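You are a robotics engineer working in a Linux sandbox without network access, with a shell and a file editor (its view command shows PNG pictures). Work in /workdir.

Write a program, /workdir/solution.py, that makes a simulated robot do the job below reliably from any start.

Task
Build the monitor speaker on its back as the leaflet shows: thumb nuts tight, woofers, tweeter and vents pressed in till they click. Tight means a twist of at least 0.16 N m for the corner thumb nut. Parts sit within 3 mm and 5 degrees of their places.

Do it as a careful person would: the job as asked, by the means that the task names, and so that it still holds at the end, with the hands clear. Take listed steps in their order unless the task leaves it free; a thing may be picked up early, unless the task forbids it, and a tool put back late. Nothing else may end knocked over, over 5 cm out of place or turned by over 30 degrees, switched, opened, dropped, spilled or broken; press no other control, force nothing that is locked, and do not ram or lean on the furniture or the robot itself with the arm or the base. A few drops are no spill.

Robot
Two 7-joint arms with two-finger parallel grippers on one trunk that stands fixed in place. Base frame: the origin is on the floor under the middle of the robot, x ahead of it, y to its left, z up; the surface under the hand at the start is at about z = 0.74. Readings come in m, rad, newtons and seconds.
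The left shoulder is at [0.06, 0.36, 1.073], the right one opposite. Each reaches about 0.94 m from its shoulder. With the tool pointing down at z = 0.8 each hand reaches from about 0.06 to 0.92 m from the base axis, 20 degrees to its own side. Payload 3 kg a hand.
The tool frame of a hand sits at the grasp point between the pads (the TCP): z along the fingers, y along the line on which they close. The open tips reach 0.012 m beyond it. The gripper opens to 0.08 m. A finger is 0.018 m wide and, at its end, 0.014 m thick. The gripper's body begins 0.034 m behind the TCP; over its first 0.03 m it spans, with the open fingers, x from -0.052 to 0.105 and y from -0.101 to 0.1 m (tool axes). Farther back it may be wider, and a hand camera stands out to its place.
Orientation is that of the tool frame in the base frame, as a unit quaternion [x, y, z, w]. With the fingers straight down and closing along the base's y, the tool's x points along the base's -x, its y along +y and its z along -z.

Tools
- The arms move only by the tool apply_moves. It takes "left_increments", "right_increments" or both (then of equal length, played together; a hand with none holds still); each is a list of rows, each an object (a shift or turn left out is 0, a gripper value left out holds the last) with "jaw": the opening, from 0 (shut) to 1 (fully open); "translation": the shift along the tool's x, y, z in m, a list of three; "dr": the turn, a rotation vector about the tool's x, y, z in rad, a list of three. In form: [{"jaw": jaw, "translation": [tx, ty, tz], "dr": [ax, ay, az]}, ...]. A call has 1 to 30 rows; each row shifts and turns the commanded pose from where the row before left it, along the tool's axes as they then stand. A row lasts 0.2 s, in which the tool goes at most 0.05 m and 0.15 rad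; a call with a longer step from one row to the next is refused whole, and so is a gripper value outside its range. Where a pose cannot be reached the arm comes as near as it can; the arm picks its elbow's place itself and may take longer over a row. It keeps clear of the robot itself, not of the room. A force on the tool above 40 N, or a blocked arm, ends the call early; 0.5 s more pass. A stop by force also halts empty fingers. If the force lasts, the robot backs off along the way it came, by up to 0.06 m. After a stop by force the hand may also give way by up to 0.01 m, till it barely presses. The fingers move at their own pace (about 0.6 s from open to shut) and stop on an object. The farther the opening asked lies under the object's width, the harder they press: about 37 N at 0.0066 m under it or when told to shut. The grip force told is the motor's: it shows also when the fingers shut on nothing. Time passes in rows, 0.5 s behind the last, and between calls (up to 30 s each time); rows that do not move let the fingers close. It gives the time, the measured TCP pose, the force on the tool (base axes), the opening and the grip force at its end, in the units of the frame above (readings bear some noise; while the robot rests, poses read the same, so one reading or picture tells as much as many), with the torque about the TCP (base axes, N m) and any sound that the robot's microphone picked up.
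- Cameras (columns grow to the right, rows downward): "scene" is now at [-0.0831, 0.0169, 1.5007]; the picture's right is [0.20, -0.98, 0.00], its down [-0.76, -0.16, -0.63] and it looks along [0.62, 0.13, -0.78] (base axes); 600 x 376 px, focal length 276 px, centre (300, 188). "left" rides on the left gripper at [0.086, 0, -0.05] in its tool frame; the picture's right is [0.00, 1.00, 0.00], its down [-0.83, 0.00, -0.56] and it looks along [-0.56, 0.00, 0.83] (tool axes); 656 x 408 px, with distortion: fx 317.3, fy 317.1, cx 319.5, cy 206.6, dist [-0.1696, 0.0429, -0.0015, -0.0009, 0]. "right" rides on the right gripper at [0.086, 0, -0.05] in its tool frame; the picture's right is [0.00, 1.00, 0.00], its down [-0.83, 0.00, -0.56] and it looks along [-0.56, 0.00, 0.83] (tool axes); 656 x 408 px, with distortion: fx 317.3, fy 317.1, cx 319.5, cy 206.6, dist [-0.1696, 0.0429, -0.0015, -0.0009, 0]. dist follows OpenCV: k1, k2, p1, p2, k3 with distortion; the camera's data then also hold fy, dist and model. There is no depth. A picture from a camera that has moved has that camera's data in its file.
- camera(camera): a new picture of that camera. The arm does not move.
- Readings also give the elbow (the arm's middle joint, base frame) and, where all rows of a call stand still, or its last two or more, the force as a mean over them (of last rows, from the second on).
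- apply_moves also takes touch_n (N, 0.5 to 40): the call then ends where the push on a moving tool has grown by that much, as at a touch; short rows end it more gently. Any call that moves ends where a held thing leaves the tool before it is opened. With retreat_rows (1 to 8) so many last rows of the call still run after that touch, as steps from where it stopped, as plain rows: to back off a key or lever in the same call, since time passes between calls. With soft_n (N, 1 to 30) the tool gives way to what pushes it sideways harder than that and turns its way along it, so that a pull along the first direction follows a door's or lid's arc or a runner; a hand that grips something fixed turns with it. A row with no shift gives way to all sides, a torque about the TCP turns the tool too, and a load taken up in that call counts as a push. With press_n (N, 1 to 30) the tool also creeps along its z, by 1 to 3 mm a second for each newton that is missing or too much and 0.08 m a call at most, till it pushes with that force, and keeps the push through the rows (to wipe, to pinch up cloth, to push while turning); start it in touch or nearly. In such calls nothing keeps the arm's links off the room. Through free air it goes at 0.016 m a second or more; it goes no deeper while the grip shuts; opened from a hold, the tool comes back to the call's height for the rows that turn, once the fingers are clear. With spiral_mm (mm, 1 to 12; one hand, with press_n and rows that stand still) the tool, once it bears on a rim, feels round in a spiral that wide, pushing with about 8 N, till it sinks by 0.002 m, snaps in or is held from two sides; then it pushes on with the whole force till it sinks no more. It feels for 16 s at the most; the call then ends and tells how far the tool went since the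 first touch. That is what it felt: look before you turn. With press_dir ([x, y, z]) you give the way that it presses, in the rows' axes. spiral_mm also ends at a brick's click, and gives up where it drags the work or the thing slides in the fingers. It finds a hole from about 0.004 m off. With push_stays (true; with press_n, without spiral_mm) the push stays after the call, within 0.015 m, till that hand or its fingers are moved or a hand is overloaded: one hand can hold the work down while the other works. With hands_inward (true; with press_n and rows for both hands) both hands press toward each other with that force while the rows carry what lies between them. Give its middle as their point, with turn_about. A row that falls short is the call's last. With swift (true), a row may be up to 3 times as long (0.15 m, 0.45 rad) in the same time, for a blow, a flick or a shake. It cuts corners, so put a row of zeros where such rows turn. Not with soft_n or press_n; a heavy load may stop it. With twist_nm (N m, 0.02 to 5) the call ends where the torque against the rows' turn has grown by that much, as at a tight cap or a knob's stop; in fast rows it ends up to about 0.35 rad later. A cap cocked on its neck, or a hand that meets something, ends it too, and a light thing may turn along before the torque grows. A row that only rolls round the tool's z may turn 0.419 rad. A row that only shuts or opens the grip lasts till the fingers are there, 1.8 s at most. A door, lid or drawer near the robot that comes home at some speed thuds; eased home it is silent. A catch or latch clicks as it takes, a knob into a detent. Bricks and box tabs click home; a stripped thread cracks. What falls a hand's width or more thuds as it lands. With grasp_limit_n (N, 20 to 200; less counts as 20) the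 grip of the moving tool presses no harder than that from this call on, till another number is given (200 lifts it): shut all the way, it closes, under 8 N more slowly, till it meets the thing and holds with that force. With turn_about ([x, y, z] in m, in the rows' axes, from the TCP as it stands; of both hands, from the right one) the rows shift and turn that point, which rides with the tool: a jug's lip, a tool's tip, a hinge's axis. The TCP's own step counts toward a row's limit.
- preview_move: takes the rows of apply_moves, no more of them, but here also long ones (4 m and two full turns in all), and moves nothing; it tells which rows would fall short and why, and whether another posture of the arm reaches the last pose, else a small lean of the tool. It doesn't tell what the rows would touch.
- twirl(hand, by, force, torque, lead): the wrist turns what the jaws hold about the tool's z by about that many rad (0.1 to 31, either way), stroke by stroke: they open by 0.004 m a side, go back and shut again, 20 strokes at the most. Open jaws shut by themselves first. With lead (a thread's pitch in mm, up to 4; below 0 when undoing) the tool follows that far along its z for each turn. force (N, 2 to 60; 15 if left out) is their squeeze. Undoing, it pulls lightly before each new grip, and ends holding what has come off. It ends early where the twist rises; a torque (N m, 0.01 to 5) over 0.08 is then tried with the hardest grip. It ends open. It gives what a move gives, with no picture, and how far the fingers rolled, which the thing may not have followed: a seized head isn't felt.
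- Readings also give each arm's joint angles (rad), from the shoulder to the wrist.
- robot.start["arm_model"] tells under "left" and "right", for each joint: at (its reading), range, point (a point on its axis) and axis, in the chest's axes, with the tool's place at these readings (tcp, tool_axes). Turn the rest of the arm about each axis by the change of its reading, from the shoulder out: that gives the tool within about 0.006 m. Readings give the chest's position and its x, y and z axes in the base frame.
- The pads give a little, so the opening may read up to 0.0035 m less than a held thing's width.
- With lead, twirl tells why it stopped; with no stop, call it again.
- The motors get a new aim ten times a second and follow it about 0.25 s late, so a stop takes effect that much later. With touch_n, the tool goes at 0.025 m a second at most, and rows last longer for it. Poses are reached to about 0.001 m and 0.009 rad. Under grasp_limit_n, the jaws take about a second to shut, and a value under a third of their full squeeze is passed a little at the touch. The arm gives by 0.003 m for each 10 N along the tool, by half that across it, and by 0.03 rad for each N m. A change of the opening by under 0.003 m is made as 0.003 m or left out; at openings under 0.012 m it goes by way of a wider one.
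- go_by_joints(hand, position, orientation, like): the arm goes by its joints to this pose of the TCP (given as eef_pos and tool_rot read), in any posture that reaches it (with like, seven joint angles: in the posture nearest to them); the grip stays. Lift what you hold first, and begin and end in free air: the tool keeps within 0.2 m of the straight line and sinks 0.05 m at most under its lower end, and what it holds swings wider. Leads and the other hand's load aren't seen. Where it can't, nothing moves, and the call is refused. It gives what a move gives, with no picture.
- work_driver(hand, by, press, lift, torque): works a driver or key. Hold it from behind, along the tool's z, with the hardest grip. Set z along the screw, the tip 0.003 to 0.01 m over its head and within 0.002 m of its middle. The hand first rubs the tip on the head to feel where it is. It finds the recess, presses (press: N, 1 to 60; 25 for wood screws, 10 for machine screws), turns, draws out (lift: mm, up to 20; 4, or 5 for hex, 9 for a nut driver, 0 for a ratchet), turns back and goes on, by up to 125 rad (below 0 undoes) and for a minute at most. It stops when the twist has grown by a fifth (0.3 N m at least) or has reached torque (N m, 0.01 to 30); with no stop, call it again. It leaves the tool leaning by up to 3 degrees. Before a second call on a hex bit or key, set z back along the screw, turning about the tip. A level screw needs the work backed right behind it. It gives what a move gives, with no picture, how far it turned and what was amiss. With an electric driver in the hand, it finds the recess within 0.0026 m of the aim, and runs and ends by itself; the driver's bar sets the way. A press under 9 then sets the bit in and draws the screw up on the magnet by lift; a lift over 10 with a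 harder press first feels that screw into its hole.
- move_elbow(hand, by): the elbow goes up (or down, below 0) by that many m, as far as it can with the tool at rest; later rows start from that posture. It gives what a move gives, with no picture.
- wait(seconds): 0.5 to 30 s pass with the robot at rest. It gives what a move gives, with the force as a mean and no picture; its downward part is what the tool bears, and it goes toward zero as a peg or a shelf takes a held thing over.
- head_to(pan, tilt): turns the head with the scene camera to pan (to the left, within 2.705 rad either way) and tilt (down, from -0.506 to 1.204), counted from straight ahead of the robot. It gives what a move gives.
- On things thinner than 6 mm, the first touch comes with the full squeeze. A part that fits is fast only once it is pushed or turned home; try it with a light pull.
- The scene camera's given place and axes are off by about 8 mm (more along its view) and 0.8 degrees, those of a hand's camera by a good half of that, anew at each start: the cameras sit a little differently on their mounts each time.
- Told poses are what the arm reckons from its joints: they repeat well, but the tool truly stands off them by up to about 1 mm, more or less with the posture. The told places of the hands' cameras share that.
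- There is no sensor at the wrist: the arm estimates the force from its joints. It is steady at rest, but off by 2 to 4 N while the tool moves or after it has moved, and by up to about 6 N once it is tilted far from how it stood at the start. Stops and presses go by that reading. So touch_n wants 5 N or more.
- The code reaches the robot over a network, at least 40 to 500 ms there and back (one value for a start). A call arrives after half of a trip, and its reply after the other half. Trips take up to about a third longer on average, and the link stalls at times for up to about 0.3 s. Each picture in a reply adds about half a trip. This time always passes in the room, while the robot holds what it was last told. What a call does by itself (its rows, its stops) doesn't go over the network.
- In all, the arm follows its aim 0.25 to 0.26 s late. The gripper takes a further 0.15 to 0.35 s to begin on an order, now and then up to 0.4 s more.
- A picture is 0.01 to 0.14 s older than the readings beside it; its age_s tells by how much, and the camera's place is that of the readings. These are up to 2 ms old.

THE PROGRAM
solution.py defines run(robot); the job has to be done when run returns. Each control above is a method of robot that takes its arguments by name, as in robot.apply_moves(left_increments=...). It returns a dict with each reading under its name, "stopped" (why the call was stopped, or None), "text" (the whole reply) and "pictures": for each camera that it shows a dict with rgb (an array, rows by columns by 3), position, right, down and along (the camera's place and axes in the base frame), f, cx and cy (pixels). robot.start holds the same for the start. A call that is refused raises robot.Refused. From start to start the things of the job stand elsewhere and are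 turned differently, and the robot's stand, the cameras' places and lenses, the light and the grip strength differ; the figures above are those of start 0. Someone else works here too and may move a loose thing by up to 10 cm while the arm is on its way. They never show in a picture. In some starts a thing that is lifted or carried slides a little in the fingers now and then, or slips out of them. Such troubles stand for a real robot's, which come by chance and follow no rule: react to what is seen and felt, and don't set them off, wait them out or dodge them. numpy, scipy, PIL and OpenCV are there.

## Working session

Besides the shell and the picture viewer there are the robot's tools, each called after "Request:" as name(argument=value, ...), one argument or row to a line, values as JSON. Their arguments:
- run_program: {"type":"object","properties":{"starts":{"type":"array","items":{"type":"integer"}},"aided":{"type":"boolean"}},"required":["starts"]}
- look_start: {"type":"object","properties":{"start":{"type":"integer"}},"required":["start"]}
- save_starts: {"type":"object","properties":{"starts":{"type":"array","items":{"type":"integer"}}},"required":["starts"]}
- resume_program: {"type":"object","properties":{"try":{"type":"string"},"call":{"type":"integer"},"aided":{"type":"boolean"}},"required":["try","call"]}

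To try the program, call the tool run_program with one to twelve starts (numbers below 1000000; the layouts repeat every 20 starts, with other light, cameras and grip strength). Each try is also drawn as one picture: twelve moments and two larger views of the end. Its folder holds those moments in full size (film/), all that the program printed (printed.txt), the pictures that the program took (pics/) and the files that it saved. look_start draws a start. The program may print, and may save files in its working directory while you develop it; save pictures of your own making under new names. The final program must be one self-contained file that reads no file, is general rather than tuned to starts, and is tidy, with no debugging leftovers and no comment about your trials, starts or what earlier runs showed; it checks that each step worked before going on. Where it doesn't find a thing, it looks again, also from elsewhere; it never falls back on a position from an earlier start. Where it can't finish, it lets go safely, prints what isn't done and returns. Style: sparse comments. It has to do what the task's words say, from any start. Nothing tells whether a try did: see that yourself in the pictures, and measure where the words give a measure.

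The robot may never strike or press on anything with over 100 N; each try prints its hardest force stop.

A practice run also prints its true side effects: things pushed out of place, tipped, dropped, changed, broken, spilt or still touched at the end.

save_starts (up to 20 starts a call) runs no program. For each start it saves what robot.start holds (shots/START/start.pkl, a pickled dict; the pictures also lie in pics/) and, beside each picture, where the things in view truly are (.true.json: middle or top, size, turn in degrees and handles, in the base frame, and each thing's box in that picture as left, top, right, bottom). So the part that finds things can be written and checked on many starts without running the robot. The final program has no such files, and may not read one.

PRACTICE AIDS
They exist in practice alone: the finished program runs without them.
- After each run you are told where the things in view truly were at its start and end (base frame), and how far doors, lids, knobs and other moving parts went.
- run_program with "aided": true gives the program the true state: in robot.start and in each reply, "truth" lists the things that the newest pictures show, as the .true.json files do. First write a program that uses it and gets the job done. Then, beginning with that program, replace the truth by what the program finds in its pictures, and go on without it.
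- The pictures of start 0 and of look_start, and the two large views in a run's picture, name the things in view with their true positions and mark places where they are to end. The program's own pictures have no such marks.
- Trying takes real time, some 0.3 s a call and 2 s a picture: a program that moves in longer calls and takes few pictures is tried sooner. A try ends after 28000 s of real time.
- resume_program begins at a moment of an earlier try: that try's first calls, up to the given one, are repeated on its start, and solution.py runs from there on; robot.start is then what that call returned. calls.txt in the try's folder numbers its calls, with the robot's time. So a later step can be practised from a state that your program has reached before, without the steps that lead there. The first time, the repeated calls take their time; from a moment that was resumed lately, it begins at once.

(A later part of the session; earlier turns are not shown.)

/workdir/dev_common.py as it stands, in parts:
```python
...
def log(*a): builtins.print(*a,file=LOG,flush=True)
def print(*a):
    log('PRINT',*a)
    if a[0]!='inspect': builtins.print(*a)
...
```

View /workdir/runs/024_start110/film.png

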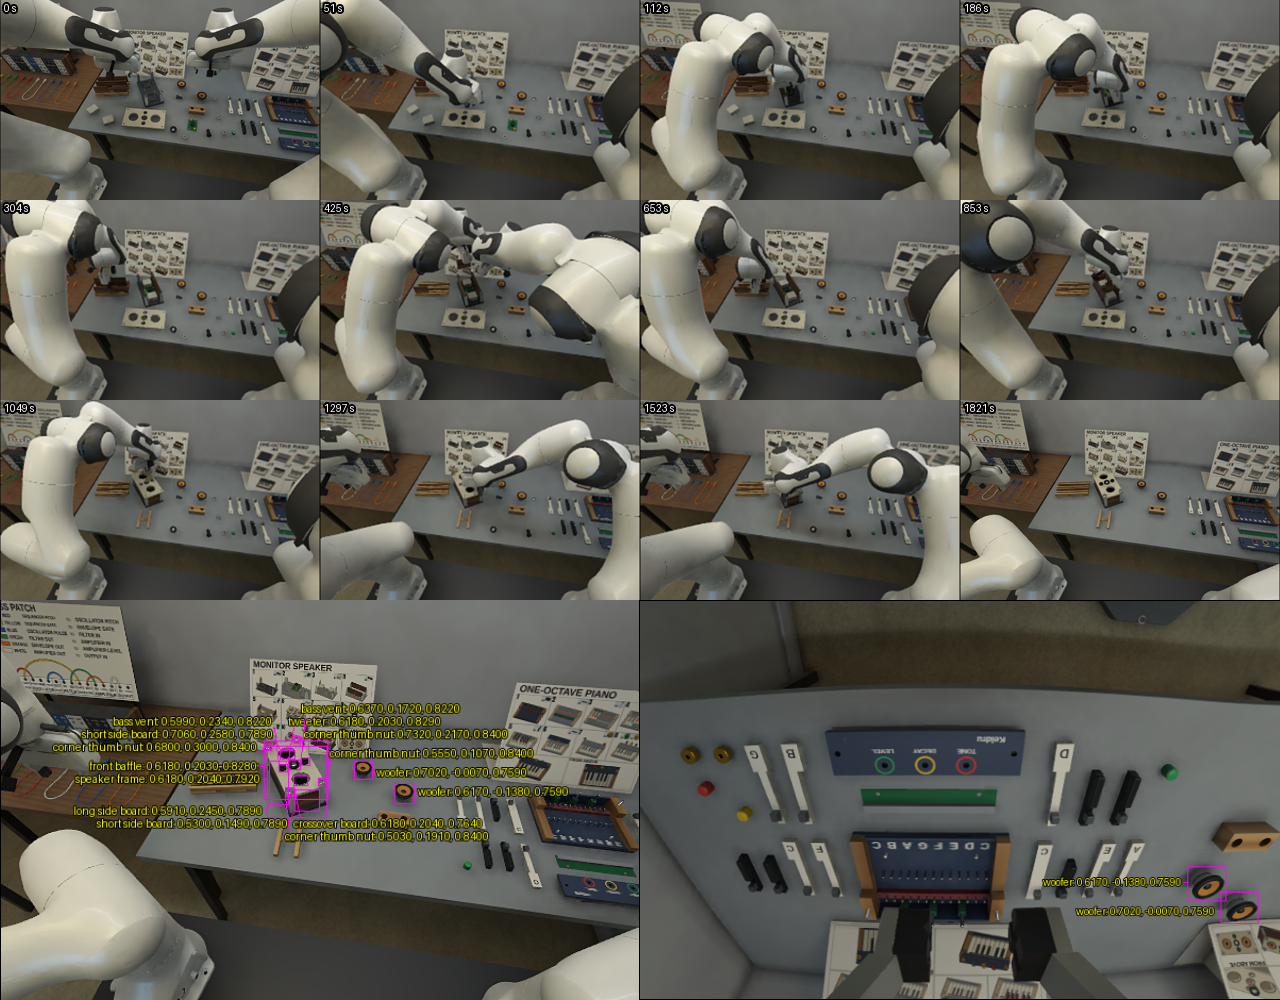

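```bash
cd /workdir && grep -v "^  #" runs/024_start115/log.txt | cut -c1-150 | head -70; for s in 112 116 118; do echo == $s; grep -n "PRINT\|======" runs/024_start$s/log.txt | grep -v inspect; done
```

```text
-- calibrate right 
 loc 9 front baffle [ 2.23 21.84  6.41] [-0.96 -0.63 -1.07] 0.82 n256
 loc 10 front baffle [-2.34 17.12  2.21] [ 1.51  0.1  -0.49] 0.47 n133
 loc 10 front baffle [-4.35 15.77  3.1 ] [-1.28  3.24 -0.63] 0.33 n93
 loc 10 front baffle [-2.49 13.91 -0.38] [ 0.03 -0.25 -0.77] 1.00 n284
 loc 11 front baffle [3.5  7.77 7.49] [ 0.32 -0.21 -0.79] 0.99 n310
 loc 12 front baffle [ 9.66 14.51  0.1 ] [-0.18  2.72  0.45] 0.36 n103
 loc 12 front baffle [11.03  9.85  1.01] [ 0.29  0.09 -0.38] 0.30 n85
 loc 12 front baffle [11.7  11.   -0.31] [ 0.09  0.09 -0.73] 1.00 n287
 loc 9 front baffle [-0.08  0.1   0.22] [ 0.   -0.05  0.01] 0.98 n308
 loc 10 front baffle [-0.02 -0.05  0.06] [-0.02 -0.01 -0.01] 0.99 n283
 loc 11 front baffle [-0.05  0.07 -0.17] [ 0.07 -0.17 -0.03] 0.99 n310
 loc 12 front baffle [0.   0.03 0.11] [-0.03 -0.13  0.03] 1.00 n287
   -> True [-7.2 -1.2  8.2] [0.1 0.  0.3]
-- calibrate left 
 loc 13 front baffle [ 2.21 -0.21 -0.19] [-1.01  0.45 -1.17] 0.99 n311
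 loc 14 front baffle [-8.64 13.82  0.5 ] [ 0.17  1.1  -1.14] 1.00 n257
 loc 15 front baffle [ 0.28 18.12  0.83] [ 0.62 -1.13 -0.9 ] 0.31 n91
 loc 15 front baffle [ 0.53 14.39  6.9 ] [ 1.27  0.59 -1.24] 0.30 n90
 loc 15 front baffle [ 0.55 18.3  -3.88] [ 0.15 -3.45 -0.68] 0.28 n84
 loc 16 front baffle [17.98  3.    0.53] [ 0.54 -1.54 -1.23] 0.28 n80
 loc 16 front baffle [13.75 -9.8  -0.87] [-0.2   0.03 -0.72] 0.22 n63
 loc 16 front baffle [-2.23 17.47  1.31] [ 0.09 -0.18 -4.69] 0.21 n64
   -> False [0. 0. 0.] [0. 0. 0.]
-- calibrate right 
 loc 25 front baffle [ 2.85 12.82 -0.1 ] [-0.08 -0.06 -0.94] 0.99 n311
 loc 26 front baffle [ 2.87 13.15 -0.34] [-0.06 -0.04 -0.96] 1.00 n284
 loc 27 front baffle [ 3.05 13.13 -0.49] [ 0.01 -0.16 -0.96] 0.98 n307
 loc 28 front baffle [ 2.98 12.95 -0.55] [-0.   -0.03 -0.95] 1.00 n288
 loc 25 front baffle [-0.15 -0.08  0.37] [-0.04 -0.08  0.01] 0.99 n311
 loc 26 front baffle [-0.02  0.02  0.11] [-0.02 -0.01 -0.01] 1.00 n284
 loc 27 front baffle [-0.01 -0.03 -0.04] [-0.   -0.12 -0.01] 0.98 n307
 loc 28 front baffle [-0.03  0.03 -0.12] [-0.05 -0.02  0.01] 1.00 n288
   -> True [-8.  -1.1  7.8] [ 0.1  0.3 -0. ]
-- calibrate left 
 loc 29 front baffle [ 0.35 -2.4  -0.23] [-0.99  0.41 -1.18] 0.99 n311
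 loc 30 front baffle [-10.35  11.75   0.46] [ 0.15  1.09 -1.19] 1.00 n257
 loc 31 front baffle [-1.98 16.21  1.32] [ 0.99 -1.83 -1.09] 0.31 n93
 loc 31 front baffle [-3.65 20.61 -0.06] [-0.17  5.13 -0.66] 0.30 n88
 loc 31 front baffle [-3.84 18.27  0.95] [ 0.12 -1.97  3.28] 0.16 n47
 loc 32 front baffle [15.15 10.75  0.36] [ 0.66 -1.31 -1.21] 0.28 n82
 loc 32 front baffle [10.01 14.35 -0.28] [ 1.37  0.19 -1.84] 0.20 n59
 loc 32 front baffle [-4.63 17.07  0.27] [-0.53  0.01 -4.16] 0.24 n74
   -> False [0. 0. 0.] [0. 0. 0.]
-- calibrate right 
 loc 41 front baffle [ 4.94 13.14  0.36] [-0.08 -0.04 -0.56] 0.98 n309
 loc 42 front baffle [ 4.85 12.98  0.1 ] [-0.   -0.07 -0.57] 1.00 n285
 loc 43 front baffle [ 4.96 12.78 -0.28] [ 0.05 -0.15 -0.57] 0.98 n306
 loc 44 front baffle [ 4.78 13.16 -0.21] [-0.05 -0.04 -0.52] 1.00 n287
 loc 41 front baffle [ 0.03 -0.03  0.42] [-0.09 -0.03 -0.01] 0.98 n309
 loc 42 front baffle [-0.14 -0.02  0.17] [-0.01 -0.07 -0.02] 1.00 n285
 loc 43 front baffle [ 0.11 -0.12 -0.22] [ 0.05 -0.16 -0.02] 0.98 n307
 loc 44 front baffle [-0.12  0.08 -0.14] [-0.05 -0.04  0.03] 1.00 n287
   -> True [-7.4 -1.   7.7] [0.1 0.1 0.3]
-- calibrate left 
 loc 45 front baffle [ 2.46 -2.02 -0.12] [-0.99  0.4  -1.16] 0.99 n312
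 loc 46 front baffle [-8.32 12.25  0.37] [ 0.2   1.08 -1.17] 1.00 n257
 loc 47 front baffle [ 0.35 17.9   2.32] [ 0.85 -2.45 -1.04] 0.32 n95
 loc 47 front baffle [-3.67 21.15 -2.84] [-2.14  3.5   0.53] 0.34 n101
 loc 47 front baffle [ 0.7  18.06 -3.99] [ 0.1  -3.45 -0.52] 0.30 n87
 loc 48 front baffle [17.62  4.43 -0.29] [ 0.32 -0.36 -1.17] 0.26 n75
 loc 48 front baffle [12.25 13.24  1.23] [-0.02 -0.83 -0.86] 0.19 n56
 loc 48 front baffle [-2.26 14.43  1.98] [-1.12 -0.73 -3.57] 0.23 n71
   -> False [0. 0. 0.] [0. 0. 0.]
PRINT stopped: the front baffle was not found
PRINT not done: a crossover board is not fitted; a damping pad is not fitted; a damping pad is not fitted; a long side board is not fitted; a long sid
real 151
== 112
50:====== 36 crossover board [0. 0.]
82:====== 57 damping pad [-63.   0.]
112:PRINT damping pad: it does not sit right
124:PRINT damping pad: the damping pad slipped out of the fingers
140:PRINT damping pad: the fingers missed the damping pad
153:PRINT damping pad: the fingers met something on their way to the damping pad
208:====== 149 damping pad [63.  0.]
221:PRINT damping pad: the damping pad slipped out of the fingers
231:PRINT damping pad: the damping pad slipped out of the fingers
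261:====== 189 long side board [  0. -49.]
308:====== 221 long side board [ 0. 49.]
352:====== 251 short side board [-104.    0.]
397:====== 282 short side board [104.   0.]
438:====== 309 front baffle [0. 0.]
470:====== 331 thumb nut [-104.  -49.]
523:====== 375 thumb nut [-104.   49.]
579:====== 421 thumb nut [104. -49.]
635:====== 468 thumb nut [104.  49.]
689:PRINT thumb nut: it came off its stud
803:PRINT thumb nut: it was not found
916:PRINT thumb nut: it was not found
1019:PRINT thumb nut: it was not found
1132:PRINT thumb nut: it was not found
1235:PRINT thumb nut: it was not found
1236:PRINT stopped: it was not found
1238:PRINT not done: a thumb nut is not fitted; a tweeter is not fitted; a bass vent is not fitted; a bass vent is not fitted; a woofer is not fitted; a woofer is not fitted
== 116
50:====== 36 crossover board [0. 0.]
84:====== 59 damping pad [63.  0.]
120:====== 84 damping pad [-63.   0.]
153:====== 107 long side board [  0. -49.]
196:====== 135 long side board [ 0. 49.]
236:====== 161 short side board [104.   0.]
279:====== 190 short side board [-104.    0.]
324:====== 221 front baffle [0. 0.]
360:====== 247 thumb nut [104. -49.]
412:PRINT thumb nut: it came off its stud
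434:PRINT thumb nut: the thumb nut slipped out of the fingers
436:PRINT thumb nut: it is out of reach
438:PRINT thumb nut: it is out of reach
440:PRINT thumb nut: it is out of reach
442:PRINT thumb nut: it is out of reach
443:PRINT stopped: it is out of reach
445:PRINT not done: a thumb nut is not fitted; a thumb nut is not fitted; a thumb nut is not fitted; a thumb nut is not fitted; a tweeter is not fitted; a bass vent is not fitted; a bass vent is not fitted; a woofer is not fitted; a woofer is not fitted
== 118
50:====== 36 crossover board [0. 0.]
86:====== 61 damping pad [-63.   0.]
120:====== 84 damping pad [63.  0.]
229:====== 172 long side board [  0. -49.]
277:====== 205 long side board [ 0. 49.]
322:====== 235 short side board [-104.    0.]
370:====== 267 short side board [104.   0.]
414:====== 297 front baffle [0. 0.]
448:====== 320 thumb nut [-104.  -49.]
502:====== 365 thumb nut [104. -49.]
554:====== 407 thumb nut [-104.   49.]
610:====== 454 thumb nut [104.  49.]
667:====== 501 tweeter [0. 0.]
698:PRINT tweeter: its seat is out of reach
747:====== 561 bass vent [  0. -36.]
809:====== 610 bass vent [ 0. 36.]
900:PRINT bass vent: it was not found
992:PRINT bass vent: it was not found
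1083:PRINT bass vent: it was not found
1174:PRINT bass vent: it was not found
1266:PRINT bass vent: it was not found
1357:PRINT bass vent: it was not found
1358:PRINT stopped: it was not found
1360:PRINT not done: a bass vent is not fitted; a woofer is not fitted; a woofer is not fitted
```

```bash
cd /workdir && sed -n '635,692p' runs/024_start112/log.txt | cut -c1-200; echo; sed -n '360,436p' runs/024_start116/log.txt | cut -c1-200
```

```text
====== 468 thumb nut [104.  49.]
-- pick right thumb nut 
  #469 1135s l x2  [637.4 151.7 929.5] -116.0 [ 1. -1. -1.] g31.1 0N stops so far: 1, the hardest at 40 N
  #470 1139s l x15  [ 300.4  600.8 1049.4] -0.2 [ 0. -2. -1.] g31.1 0N stops so far: 1, the hardest at 40 N
  #471 1142s r x10  [ 606.7 -344.3  929.8] 52.7 [-1. -1.  1.] g38.2 0N stops so far: 1, the hardest at 40 N
  #472 1148s r x3 touch=12 [ 606.9 -344.7  800.2] 52.6 [-0. -0.  2.] g38.2 0N stops so far: 1, the hardest at 40 N
 loc 76 thumb nut [0.63 0.58 0.  ] [0. 0. 0.] 0.79 n38
  #474 1150s r x1 touch=12 [ 607.7 -344.3  775.1] 52.6 [ 1. -0.  2.] g38.2 0N stops so far: 1, the hardest at 40 N
  #475 1152s r x5 touch=8 [ 607.2 -344.2  755.7] 52.6 [1. 0. 2.] g38.2 0N stops so far: 1, the hardest at 40 N
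  #476 1153s r x1 grasp=200 [ 607.2 -344.2  755.6] 52.6 [1. 0. 2.] g21.1 34N stops so far: 1, the hardest at 40 N
  #477 1154s r x3  [ 606.8 -344.1  785. ] 52.6 [ 0. -0. -1.] g21.1 35N stops so far: 1, the hardest at 40 N
-- approach right 
  #478 1156s r x4  [ 606.9 -344.2  929.7] 52.6 [ 1.  1. -1.] g21.1 35N stops so far: 1, the hardest at 40 N
  #479 1159s r x11  [539.3 137.9 929.6] 98.3 [-0. -1.  0.] g20.8 35N stops so far: 1, the hardest at 40 N
 held 77 thumb nut [ 2.8 -0.5  3.7] [0.9 1.8 0. ] 0.94 n32
 loc 77 speaker frame [ 1.58 -0.08 -0.13] [0.   0.   0.24] 0.97 n98
-- aim_at right   
  #481 1162s r x2 touch=12 [539.7 139.8 874.5] 98.2 [ 0. -0.  2.] g20.8 34N stops so far: 1, the hardest at 40 N
 held 78 thumb nut [ 1.4 -0.2 -1.4] [ 0.8  0.2 -0. ] 0.76 n28
 loc 78 speaker frame [0.31 0.48 0.16] [ 0.    0.   -0.01] 0.87 n78
  #483 1164s r x1 touch=12 [540.  142.1 866.5] 98.6 [-0. -2.  3.] g20.8 35N stops so far: 1, the hardest at 40 N
  #484 1165s r x1  [540.1 142.1 866.5] 98.5 [ 0. -1.  4.] g20.8 35N stops so far: 1, the hardest at 40 N
  #485 1166s r x1  [540.1 142.  866.5] 98.5 [0. 1. 5.] g20.8 35N stops so far: 1, the hardest at 40 N
-- sway_down right   
  #486 1168s r x24 touch=7 [540.  142.5 866.1] 98.5 [0. 0. 2.] g20.6 35N stops so far: 1, the hardest at 40 N | stopped in row 6 (right hand): TOUCH
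  #487 1173s r x3 press=8 spira=2.4 [539.9 138.6 859.6] 98.4 [1. 0. 2.] g20.8 35N stops so far: 1, the hardest at 40 N | stopped in row 3 (right hand): it sank and bears again, or is held from two sid
  #488 1178s r x3 press=8 spira=4 [540.3 143.5 859.7] 98.6 [ 1. -1.  0.] g20.8 35N stops so far: 1, the hardest at 40 N | stopped in row 3 (right hand): it sank and bears again, or is held from two si
   -> False [105.8  48.7 101.4] [ -0.5  -0.4 -44.8]
  #489 1179s r x1  [539.  143.6 872. ] 98.8 [-0. -0.  0.] g20.6 35N stops so far: 1, the hardest at 40 N
-- approach right 
  #490 1180s r x2  [540.4 142.7 929.7] 98.6 [ 0.  0. -1.] g20.6 35N stops so far: 1, the hardest at 40 N
  #491 1181s r x1  [540.1 141.5 929.7] 98.6 [0. 0. 0.] g20.6 35N stops so far: 1, the hardest at 40 N
 held 79 thumb nut [ 3.4  0.2 -2.7] [-0.6  0.8  0. ] 0.81 n30
 loc 79 speaker frame [-4.48  3.29  0.  ] [ 0.    0.   -2.34] 0.96 n89
-- aim_at right   
  #493 1184s r x2 touch=12 [539.2 150.8 870.6] 96.2 [ 0. -0.  2.] g20.6 35N stops so far: 1, the hardest at 40 N
 held 80 thumb nut [ 1.9 -0.2 -1.1] [0.1 0.9 0. ] 0.87 n34
 loc 80 speaker frame [ 0.33 -0.4   0.28] [0.   0.   0.31] 0.80 n67
  #495 1186s r x1 touch=12 [538.3 152.1 862.5] 96.2 [-1. -1.  5.] g20.6 35N stops so far: 1, the hardest at 40 N
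  #496 1187s r x1  [538.6 152.2 862.5] 96.2 [ 0. -0.  5.] g20.6 35N stops so far: 1, the hardest at 40 N
  #497 1188s r x1  [539.6 152.3 862.5] 96.6 [-2.  0.  5.] g20.6 35N stops so far: 1, the hardest at 40 N
  #498 1189s r x1  [539.7 152.3 862.5] 96.6 [-2.  0.  4.] g20.6 36N stops so far: 1, the hardest at 40 N
-- sway_down right   
  #499 1192s r x24 touch=7 [539.7 153.1 861.6] 96.6 [ 0. -0.  2.] g20.6 35N stops so far: 1, the hardest at 40 N | stopped in row 11 (right hand): TOUCH
  #500 1202s r x3 press=8 spira=2.4 [544.  154.6 853.8] 96.6 [-0. -1.  2.] g20.6 36N stops so far: 1, the hardest at 40 N | stopped in row 3 (right hand): it sank and bears again, or is held from two 
   -> True [105.8  43.7  99. ] [ -0.3  -0.3 -44.8]
  #501 1203s r x1 touch=7 [544.  154.7 853.7] 96.6 [-2. -2.  5.] g20.6 35N stops so far: 1, the hardest at 40 N
-- tighten right 
  #502 1205s r x7  [546.8 153.6 854.5] 1.7 [6. 0. 3.] g20.6 35N stops so far: 1, the hardest at 40 N
  #503 1207s r x1  [546.8 153.5 854.4] 1.6 [0. 0. 1.] g31.7 0N heard: thud | stops so far: 1, the hardest at 40 N
  #504 1208s r x1 touch=12 [540.9 143.5 848.9] 1.5 [1. 2. 0.] g31.7 0N stops so far: 1, the hardest at 40 N
  #505 1209s r x1  [540.8 143.3 848.7] 1.6 [1. 1. 0.] g31.7 0N stops so far: 1, the hardest at 40 N
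  #506 1216s r x22 grasp=20 [539.2 145.1 848.8] 1.5 [-3.  5.  0.] g5.4 20N stops so far: 1, the hardest at 40 N
  #507 1218s r x1 grasp=200 [539.3 145.1 848.8] 1.3 [ 1. -0.  0.] g32.4 0N stops so far: 1, the hardest at 40 N
PRINT thumb nut: it came off its stud
-- pick left thumb nut 
  #508 1219s r x2  [540.5 143.1 930. ] 1.8 [ 1. -0. -0.] g32.4 0N stops so far: 1, the hardest at 40 N
  #509 1224s r x18  [ 300.3 -599.6 1052.8] 0.1 [-0.  0.  1.] g32.4 0N stops so far: 1, the hardest at 40 N

====== 247 thumb nut [104. -49.]
-- pick right thumb nut 
  #248 459s r x1  [583.5 -18.6 929.4] 107.4 [-1. -2.  1.] g36.2 0N 
  #249 463s r x16  [ 396.5 -281.8  930.2] -12.9 [-0. -0.  1.] g36.2 0N 
  #250 469s r x3 touch=12 [ 396.8 -282.3  800.8] -12.7 [-1. -1.  2.] g36.2 0N 
 loc 57 thumb nut [ 0.79 -0.63  0.  ] [0. 0. 0.] 0.88 n42
  #252 471s r x1 touch=12 [ 397.6 -283.1  775.5] -12.9 [-2.  0.  2.] g36.2 0N 
  #253 472s r x1  [ 397.5 -283.1  775.4] -12.7 [-2.  0.  2.] g36.2 0N 
  #254 472s r x1  [ 397.8 -282.2  775.7] -12.7 [-1.  1.  1.] g36.2 0N 
  #255 473s r x1  [ 396.6 -282.5  775.7] -12.9 [-1. -1.  2.] g36.2 0N 
  #256 475s r x5 touch=8 [ 397.2 -282.4  755.3] -12.9 [-0. -1.  2.] g36.2 0N 
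  #257 476s r x1 grasp=200 [ 397.2 -282.4  755.1] -12.9 [-0. -1.  2.] g21.1 41N 
  #258 477s r x3  [ 397.  -282.1  785.7] -12.9 [ 0. -1.  0.] g21.1 41N 
-- approach right 
  #259 480s r x4  [ 397.7 -281.5  930. ] -12.7 [ 0. -1.  1.] g21.1 41N 
  #260 485s r x16  [673.1 -39.6 930.2] 107.6 [-1. -1.  0.] g21.1 41N 
 held 58 thumb nut [-1.7  0.4 -0.2] [ 0.2  0.1 -0. ] 0.89 n32
 loc 58 speaker frame [0.54 1.04 0.39] [ 0.    0.   -0.22] 0.96 n268
-- aim_at right   
  #262 488s r x2 touch=12 [674.4 -40.8 870.7] 107.7 [-2. -1.  2.] g21.1 41N 
 held 59 thumb nut [-0.3 -0.3  0.1] [-0.1 -0.3 -0. ] 0.97 n35
 loc 59 speaker frame [-0.04  0.09  0.62] [ 0.    0.   -0.07] 0.95 n208
  #264 489s r x1 touch=12 [674.7 -41.8 863.5] 107.7 [-1.  0.  3.] g21.1 41N 
  #265 490s r x1  [673.6 -41.5 862.6] 107.8 [-1. -1.  1.] g21.1 41N 
  #266 491s r x1  [674.1 -41.6 864. ] 107.2 [-3.  1.  2.] g21.1 41N 
  #267 492s r x1  [674.  -41.3 862.7] 107.2 [-1.  0.  2.] g21.1 41N 
-- sway_down right   
  #268 497s r x24 touch=7 [674.1 -41.1 854.2] 107.7 [-2. -2.  1.] g21.1 41N 
   -> True [104.  -48.9  98.4] [ -0.2   0.4 105.1]
  #269 498s r x1 touch=7 [674.1 -41.1 854.2] 107.7 [-3. -2.  5.] g21.1 41N 
-- tighten right 
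  #270 500s r x7  [674.5 -41.6 853.4] -6.7 [-2. -4.  5.] g21.1 42N 
  #271 502s r x1  [674.5 -41.6 853.4] -6.7 [-1. -1.  3.] g32.1 0N 
  #272 502s r x1 touch=12 [674.  -39.2 848.3] -6.2 [-2.  0.  2.] g32.1 0N 
  #273 503s r x1  [673.9 -39.1 848.7] -6.2 [-2.  0.  2.] g32.1 0N 
  #274 504s r x1  [673.  -39.1 849.9] -6.2 [-0. -0.  0.] g32.1 0N 
  #275 505s r x1  [673.  -39.  849.7] -6.2 [-0. -0.  0.] g32.1 0N 
  #276 511s r x22 grasp=20 [675.6 -40.5 849.8] -6.7 [ 4. -2.  1.] g21.4 17N 
  #277 518s r x22 grasp=20 [675.3 -40.3 849.9] -6.5 [ 5. -1. -1.] g21.4 19N 
  #278 525s r x22 grasp=20 [675.2 -41.2 849.7] -6.5 [ 2. -3.  2.] g21.4 19N 
  #279 531s r x22 grasp=20 [675.2 -40.4 849.6] -6.7 [ 3. -1.  1.] g21.4 19N 
  #280 538s r x22 grasp=20 [675.  -40.2 850.4] -6.5 [3. 1. 1.] g21.3 19N 
  #281 545s r x22 grasp=20 [674.8 -40.9 849.8] -6.5 [4. 1. 2.] g21.3 18N 
  #282 552s r x22 grasp=20 [674.9 -40.8 849.8] -6.7 [4. 1. 2.] g21.3 19N 
  #283 559s r x22 grasp=20 [674.9 -40.  850.1] -6.4 [2. 1. 2.] g21.3 18N 
  #284 566s r x22 grasp=20 [675.  -40.3 849.8] -6.5 [ 3. -0.  1.] g21.3 18N 
  #285 573s r x22 grasp=20 [675.  -40.5 849.7] -6.7 [6. 2. 0.] g21.3 19N 
  #286 580s r x22 grasp=20 [674.5 -39.5 849.6] -6.3 [ 2. -2.  2.] g21.3 19N 
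  #287 586s r x22 grasp=20 [673.7 -39.6 848.9] -6.5 [ 0. -2.  3.] g21.3 18N 
  #288 592s r x22 grasp=20 [674.  -41.7 849.1] -6.8 [-2. -3.  2.] g21.4 18N 
  #289 598s r x22 grasp=200 [676.6 -41.7 850.7] -6.9 [-0. -2.  1.] g0.0 28N stopped in row 21 (right hand): the held thing left the tool; the commanded pose is now the measured one
  #290 600s r x1 grasp=200 [676.6 -41.7 850.6] -6.8 [-2. -1.  1.] g32.0 0N 
PRINT thumb nut: it came off its stud
-- pick right thumb nut 
  #291 601s r x2  [675.5 -41.1 931.2] -6.8 [-1. -1.  3.] g32.0 0N 
  #292 605s r x17  [678.5 -44.1 931.4] 127.9 [-1. -1.  2.] g38.1 0N 
  #293 607s r x1 touch=12 [679.1 -43.7 900.1] 127.6 [-1. -0.  2.] g38.1 0N 
 loc 60 thumb nut [1.27 3.25 0.  ] [0. 0. 0.] 0.42 n20
 loc 60 thumb nut [-17.82  -7.94   0.  ] [0. 0. 0.] 0.85 n41
  #295 609s r x1 touch=12 [661.2 -51.3 875.3] 127.6 [-2. -1.  2.] g38.1 0N 
  #296 610s r x1  [660.2 -51.  874.1] 128.2 [-2. -1.  0.] g38.1 0N 
  #297 611s r x1  [659.2 -49.7 874. ] 128.0 [-3. -1.  0.] g38.1 0N 
  #298 612s r x1  [659.3 -49.8 874. ] 128.0 [-3. -1.  0.] g38.1 0N 
  #299 613s r x5 touch=8 [659.  -50.4 853.4] 128.0 [-2. -2.  2.] g38.1 0N 
  #300 614s r x1 grasp=200 [658.9 -50.7 853.3] 128.0 [-2. -3.  2.] g21.1 41N 
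  #301 616s r x3  [659.3 -50.7 883.2] 128.2 [-0. -1. -6.] g21.1 41N 
-- approach right 
  #302 617s r x2  [659.  -50.5 930.2] 128.3 [ 0. -0. -7.] g21.3 41N 
  #303 618s r x3  [674.2 -41.2 930.1] 107.6 [-2. -2. -5.] g20.7 42N 
 held 61 thumb nut [-0.7 -0.1  0.7] [ 0.4 -4.1 -0. ] 0.57 n20
 loc 61 speaker frame [ 2.51  3.07 -0.75] [0.   0.   1.91] 0.23 n63
 loc 61 speaker frame [ 2.76 -7.59 -0.62] [ 0.    0.   -9.14] 0.22 n62
-- look_for right speaker frame
  #305 apply_moves TROUBLE the thumb nut slipped out of the fingers [606.8 -61.1 963.4] |stopped in row 8 (right hand): the held thing left the tool; the commanded pose is now the measured one
PRINT thumb nut: the thumb nut slipped out of the fingers
-- relay thumb nut 
PRINT thumb nut: it is out of reach
```

```bash
cd /workdir && cat dbg.py; python dbg.py 024_start112 2 3 77r:220,120,440,280 78r:220,120,440,280 79r:220,120,440,280 80r:220,120,440,280
```

```text
from lib import *
ALLSEATS=[s for st in STEPS for s in st]
def unpid(p):
    if isinstance(p,str): return globals()[p]
    if p[0]=='pad': return Pad(*p[1])
    if p[0]=='speaker': return Speaker([ALLSEATS[i] for i in p[1]])
    r=Rack([]); r.solids=[Solid(*b) for b in p[1]]; return r
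def rundir(run): return glob.glob('/workdir/runs/%s*'%run)[0]
def load(run,n):
    d=pickle.load(open(rundir(run)+'/dbg/%03d.pkl'%int(n),'rb'))
    v=View(d['pic'],d['fix'],d['tool'],d['gap'],d['white']); v.name='%s %s'%(run,n); v.items=[(unpid(i[0]),i[1],[Solid(*b) for b in i[2]]) for i in d['items']]; v.extra=d; return v
if __name__=='__main__':
    # dbg.py run cols scale [run/]n[r][:crop] ...
    ims=[]
    if os.path.exists('v/a.png'): os.remove('v/a.png')
    for a in sys.argv[4:]:
        n,*c=a.split(':'); crop=None; run=sys.argv[1]
        if '/' in n: run,n=n.split('/')
        v=load(run,n.rstrip('r'))
        if c: crop=eval(c[0])
        ims.append(label(draw(v,[] if n.endswith('r') else v.items,crop,float(sys.argv[3])),v.name))
    sheet(ims,int(sys.argv[2]))
```

View /workdir/v/a.png

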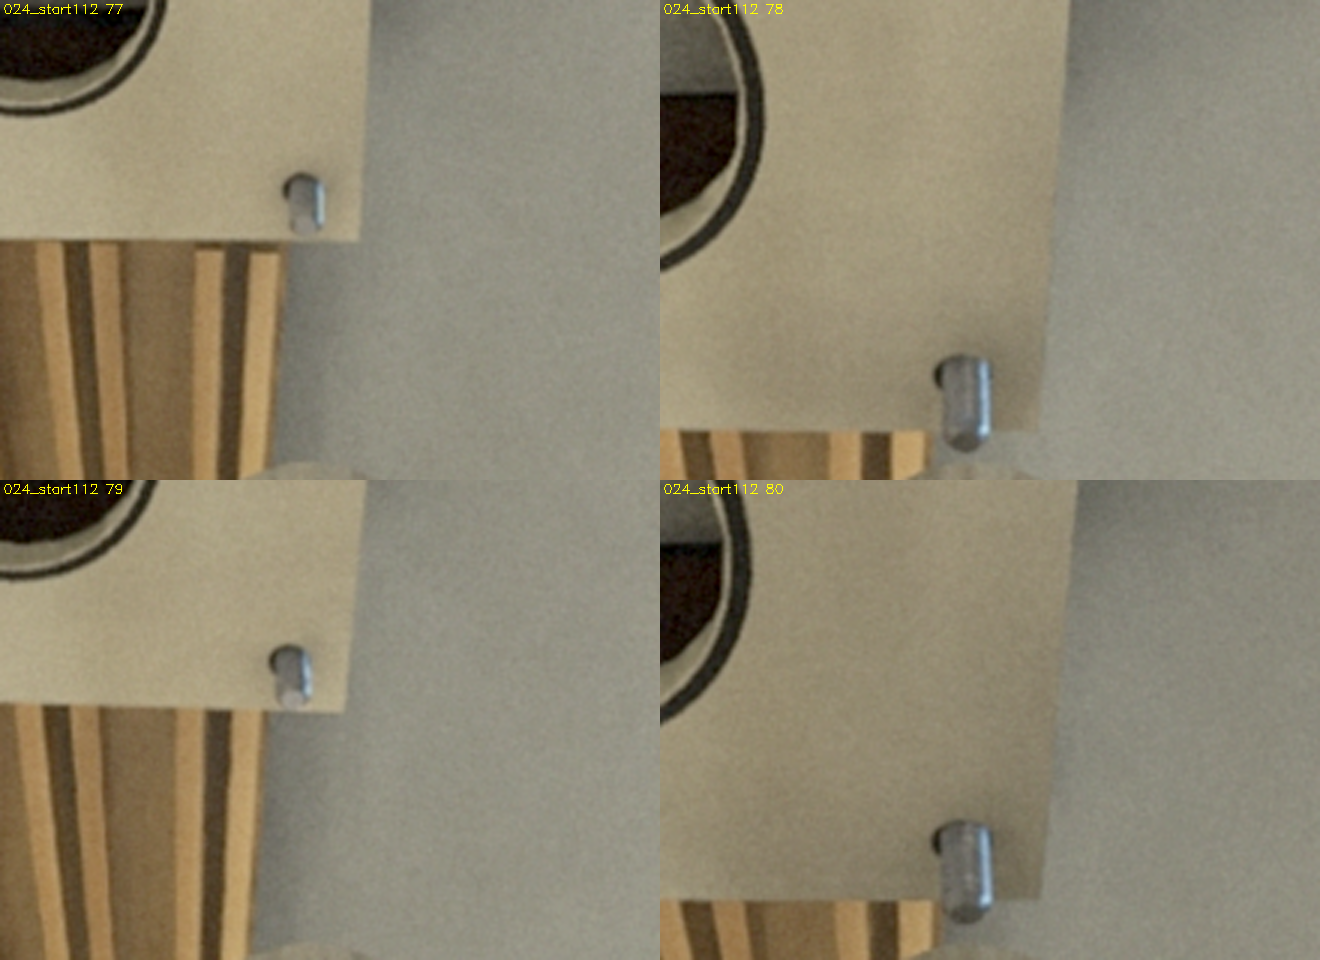

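```bash
cd /workdir && python dbg.py 024_start112 3 3 74r:250,255,390,365 77r:250,255,390,365 78r:250,255,390,365 80r:250,255,390,365 77:250,255,390,365 80:250,255,390,365; grep -h "held.*thumb" runs/024_start1*/log.txt | awk '{$1="";$2="";print}' | cut -c1-70 | head -80 | column -c 200
```

```text
bash: column: command not found
```

View /workdir/v/a.png

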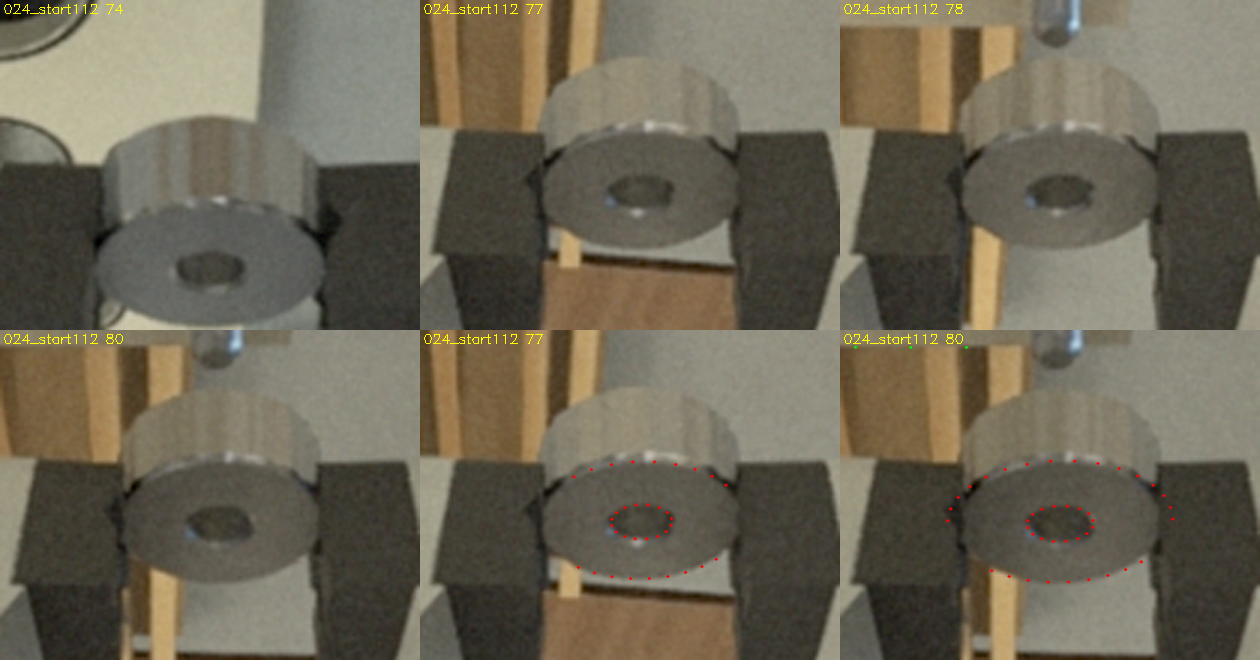

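```bash
cd /workdir && cat > t_s1.py <<'E'
import sys,glob,re
# per mount attempt: held corrections + outcome
part=sys.argv[1]
for f in sorted(glob.glob('runs/%s*/log.txt'%sys.argv[2])):
    cur=None; out=[]
    for l in open(f):
        if l.startswith('======'):
            if cur: out.append(cur)
            cur=[] if part in l else None
        elif cur is not None:
            if l.startswith(' held'):
                v=re.findall(r'-?\d+\.\d*',l); cur.append('(%s %s %s|%s %s)'%(v[0],v[1],v[2],v[4],v[6]))
            elif l.startswith('   -> T'): cur.append('OK')
            elif l.startswith('   -> F'): cur.append('NO')
            elif 'press=' in l and ('spira' in l or 'press=6' in l): cur.append('s')
            elif l.startswith('PRINT') and 'inspect' not in l: cur.append('!'+l.split(': ')[-1].strip()[:18])
    if cur: out.append(cur)
    for c in out: print(f[-11:-8],*c)
E
python t_s1.py nut 024
```

```text
110 (1.7 -0.4 1.3|-1.8 0.77) (-1.4 0.7 0.8|2.1 0.94) OK
110 (-0.2 0.2 0.6|-0.2 0.95) (-0.8 -0.2 -0.1|-0.4 0.92) s OK
110 (0.1 1. -0.3|-0.3 0.92) (-0.6 -0. -0.4|0.1 0.86) OK
110 (-1.3 1.2 -0.8|0. 0.89) (1.6 0.1 -0.6|0.3 0.89) OK
111 (-0.9 0.2 -0.1|-0.4 0.92) (0.8 0.3 -0.1|0.7 0.97) OK
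111 (-0.1 0.7 -0.9|0.6 0.89) (-3.1 -0.7 2.|-6.7 0.89) s OK
111 (1. 0.3 3.8|-0.8 0.91) (-0.6 0.4 0.3|0. 0.97) OK
111 (0.8 0.7 -2.1|-3.6 0.83) (-1.1 -0.3 1.5|3.5 0.97) OK
112 (-0.5 -1. 0.1|0.2 1.00) (0.1 0.5 0.|-0. 0.97) OK
112 (0.7 -0.4 -0.6|0.8 0.97) (0.4 0.2 -0.2|-0.2 0.97) OK
112 (0.1 0.1 3.3|0.1 0.94) (-0.5 -0.2 -0.9|-1. 0.83) OK
112 (2.8 -0.5 3.7|1.8 0.94) (1.4 -0.2 -1.4|0.2 0.76) s s NO (3.4 0.2 -2.7|0.8 0.81) (1.9 -0.2 -1.1|0.9 0.87) s OK !it came off its st !it was not found !it was not found !it was not found !it was not found !it was not found !it was not found !a thumb nut is not
113 (-0.3 0.6 -0.8|-0.2 0.91) (-0.2 -0.4 0.3|-0.1 0.94) s OK
113 (-1.3 -0. -0.1|-1.2 0.94) (0.3 -0.4 0.1|0.7 0.97) s OK
113 (-0.2 0.1 -0.2|0.2 0.97) (-0.6 0.1 0.2|-0.4 0.97) OK
113 (0.6 0.3 -2.2|-0.1 0.89) (0.5 -0. -0.3|0.3 0.97) OK
114 (-0.2 -0.2 0.8|-0.3 0.83) (-0.3 0.1 -0.2|-0.1 0.92) OK
114 (-0.7 0.2 0.2|-0.1 0.83) (0.1 -0.2 -0.1|-1.1 0.81) OK
114 (-0. 0.6 -1.|-2.5 0.83) (-1.2 -0.7 1.|1.9 0.92) s OK
114 (-0.8 0.2 -1.4|0.5 0.84) (0.9 -0.4 0.8|-0.2 0.89) s OK
116 (-1.7 0.4 -0.2|0.1 0.89) (-0.3 -0.3 0.1|-0.3 0.97) OK !it came off its st (-0.7 -0.1 0.7|-4.1 0.57) !the thumb nut slip !it is out of reach !it is out of reach !it is out of reach !it is out of reach !it is out of reach !a thumb nut is not
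117 (-0.1 0.4 -0.7|0.7 0.86) (0. -0.1 -0.|-0.1 0.97) OK
117 (-0.4 -0.2 -0.4|-3.6 0.75) (0.1 0.8 -0.8|3.6 0.92) OK
117 (-0.4 0.4 -0.1|0.1 0.89) (0.6 -0.3 -0.7|0.2 0.97) OK
117 (-1.8 -0.1 0.7|-1.1 0.83) (1.2 0.1 2.2|1.4 0.94) OK
118 (-1.5 0.8 -0.1|-1.9 0.81) (0.7 -0.8 -0.4|1.2 0.97) OK
118 (-1.3 0.7 0.4|-0.1 0.94) (0.2 -0.2 -0.5|0.2 0.97) OK
118 (-1. 0.1 0.1|-0.6 0.94) (0.1 -0.2 0.4|-0.2 0.97) OK
118 (-0. -0.5 0.3|0.1 0.97) (-0.3 0.8 -0.6|-0.5 0.97) s OK
119 (-0.3 0.3 -0.1|0.4 1.00) (-0.4 0.1 -0.6|0.1 0.97) OK
119 (-1.6 0.9 -0.5|-0.2 1.00) (0.7 -0. 0.|-0.1 0.97) OK
119 (-1.1 0.4 -0.|-1.1 0.94) (-0. -0.6 0.|0.6 0.89) s OK
119 (-0.5 0.3 -0.9|-0.2 0.94) (0.2 -0. 0.|0.1 0.94) OK
```

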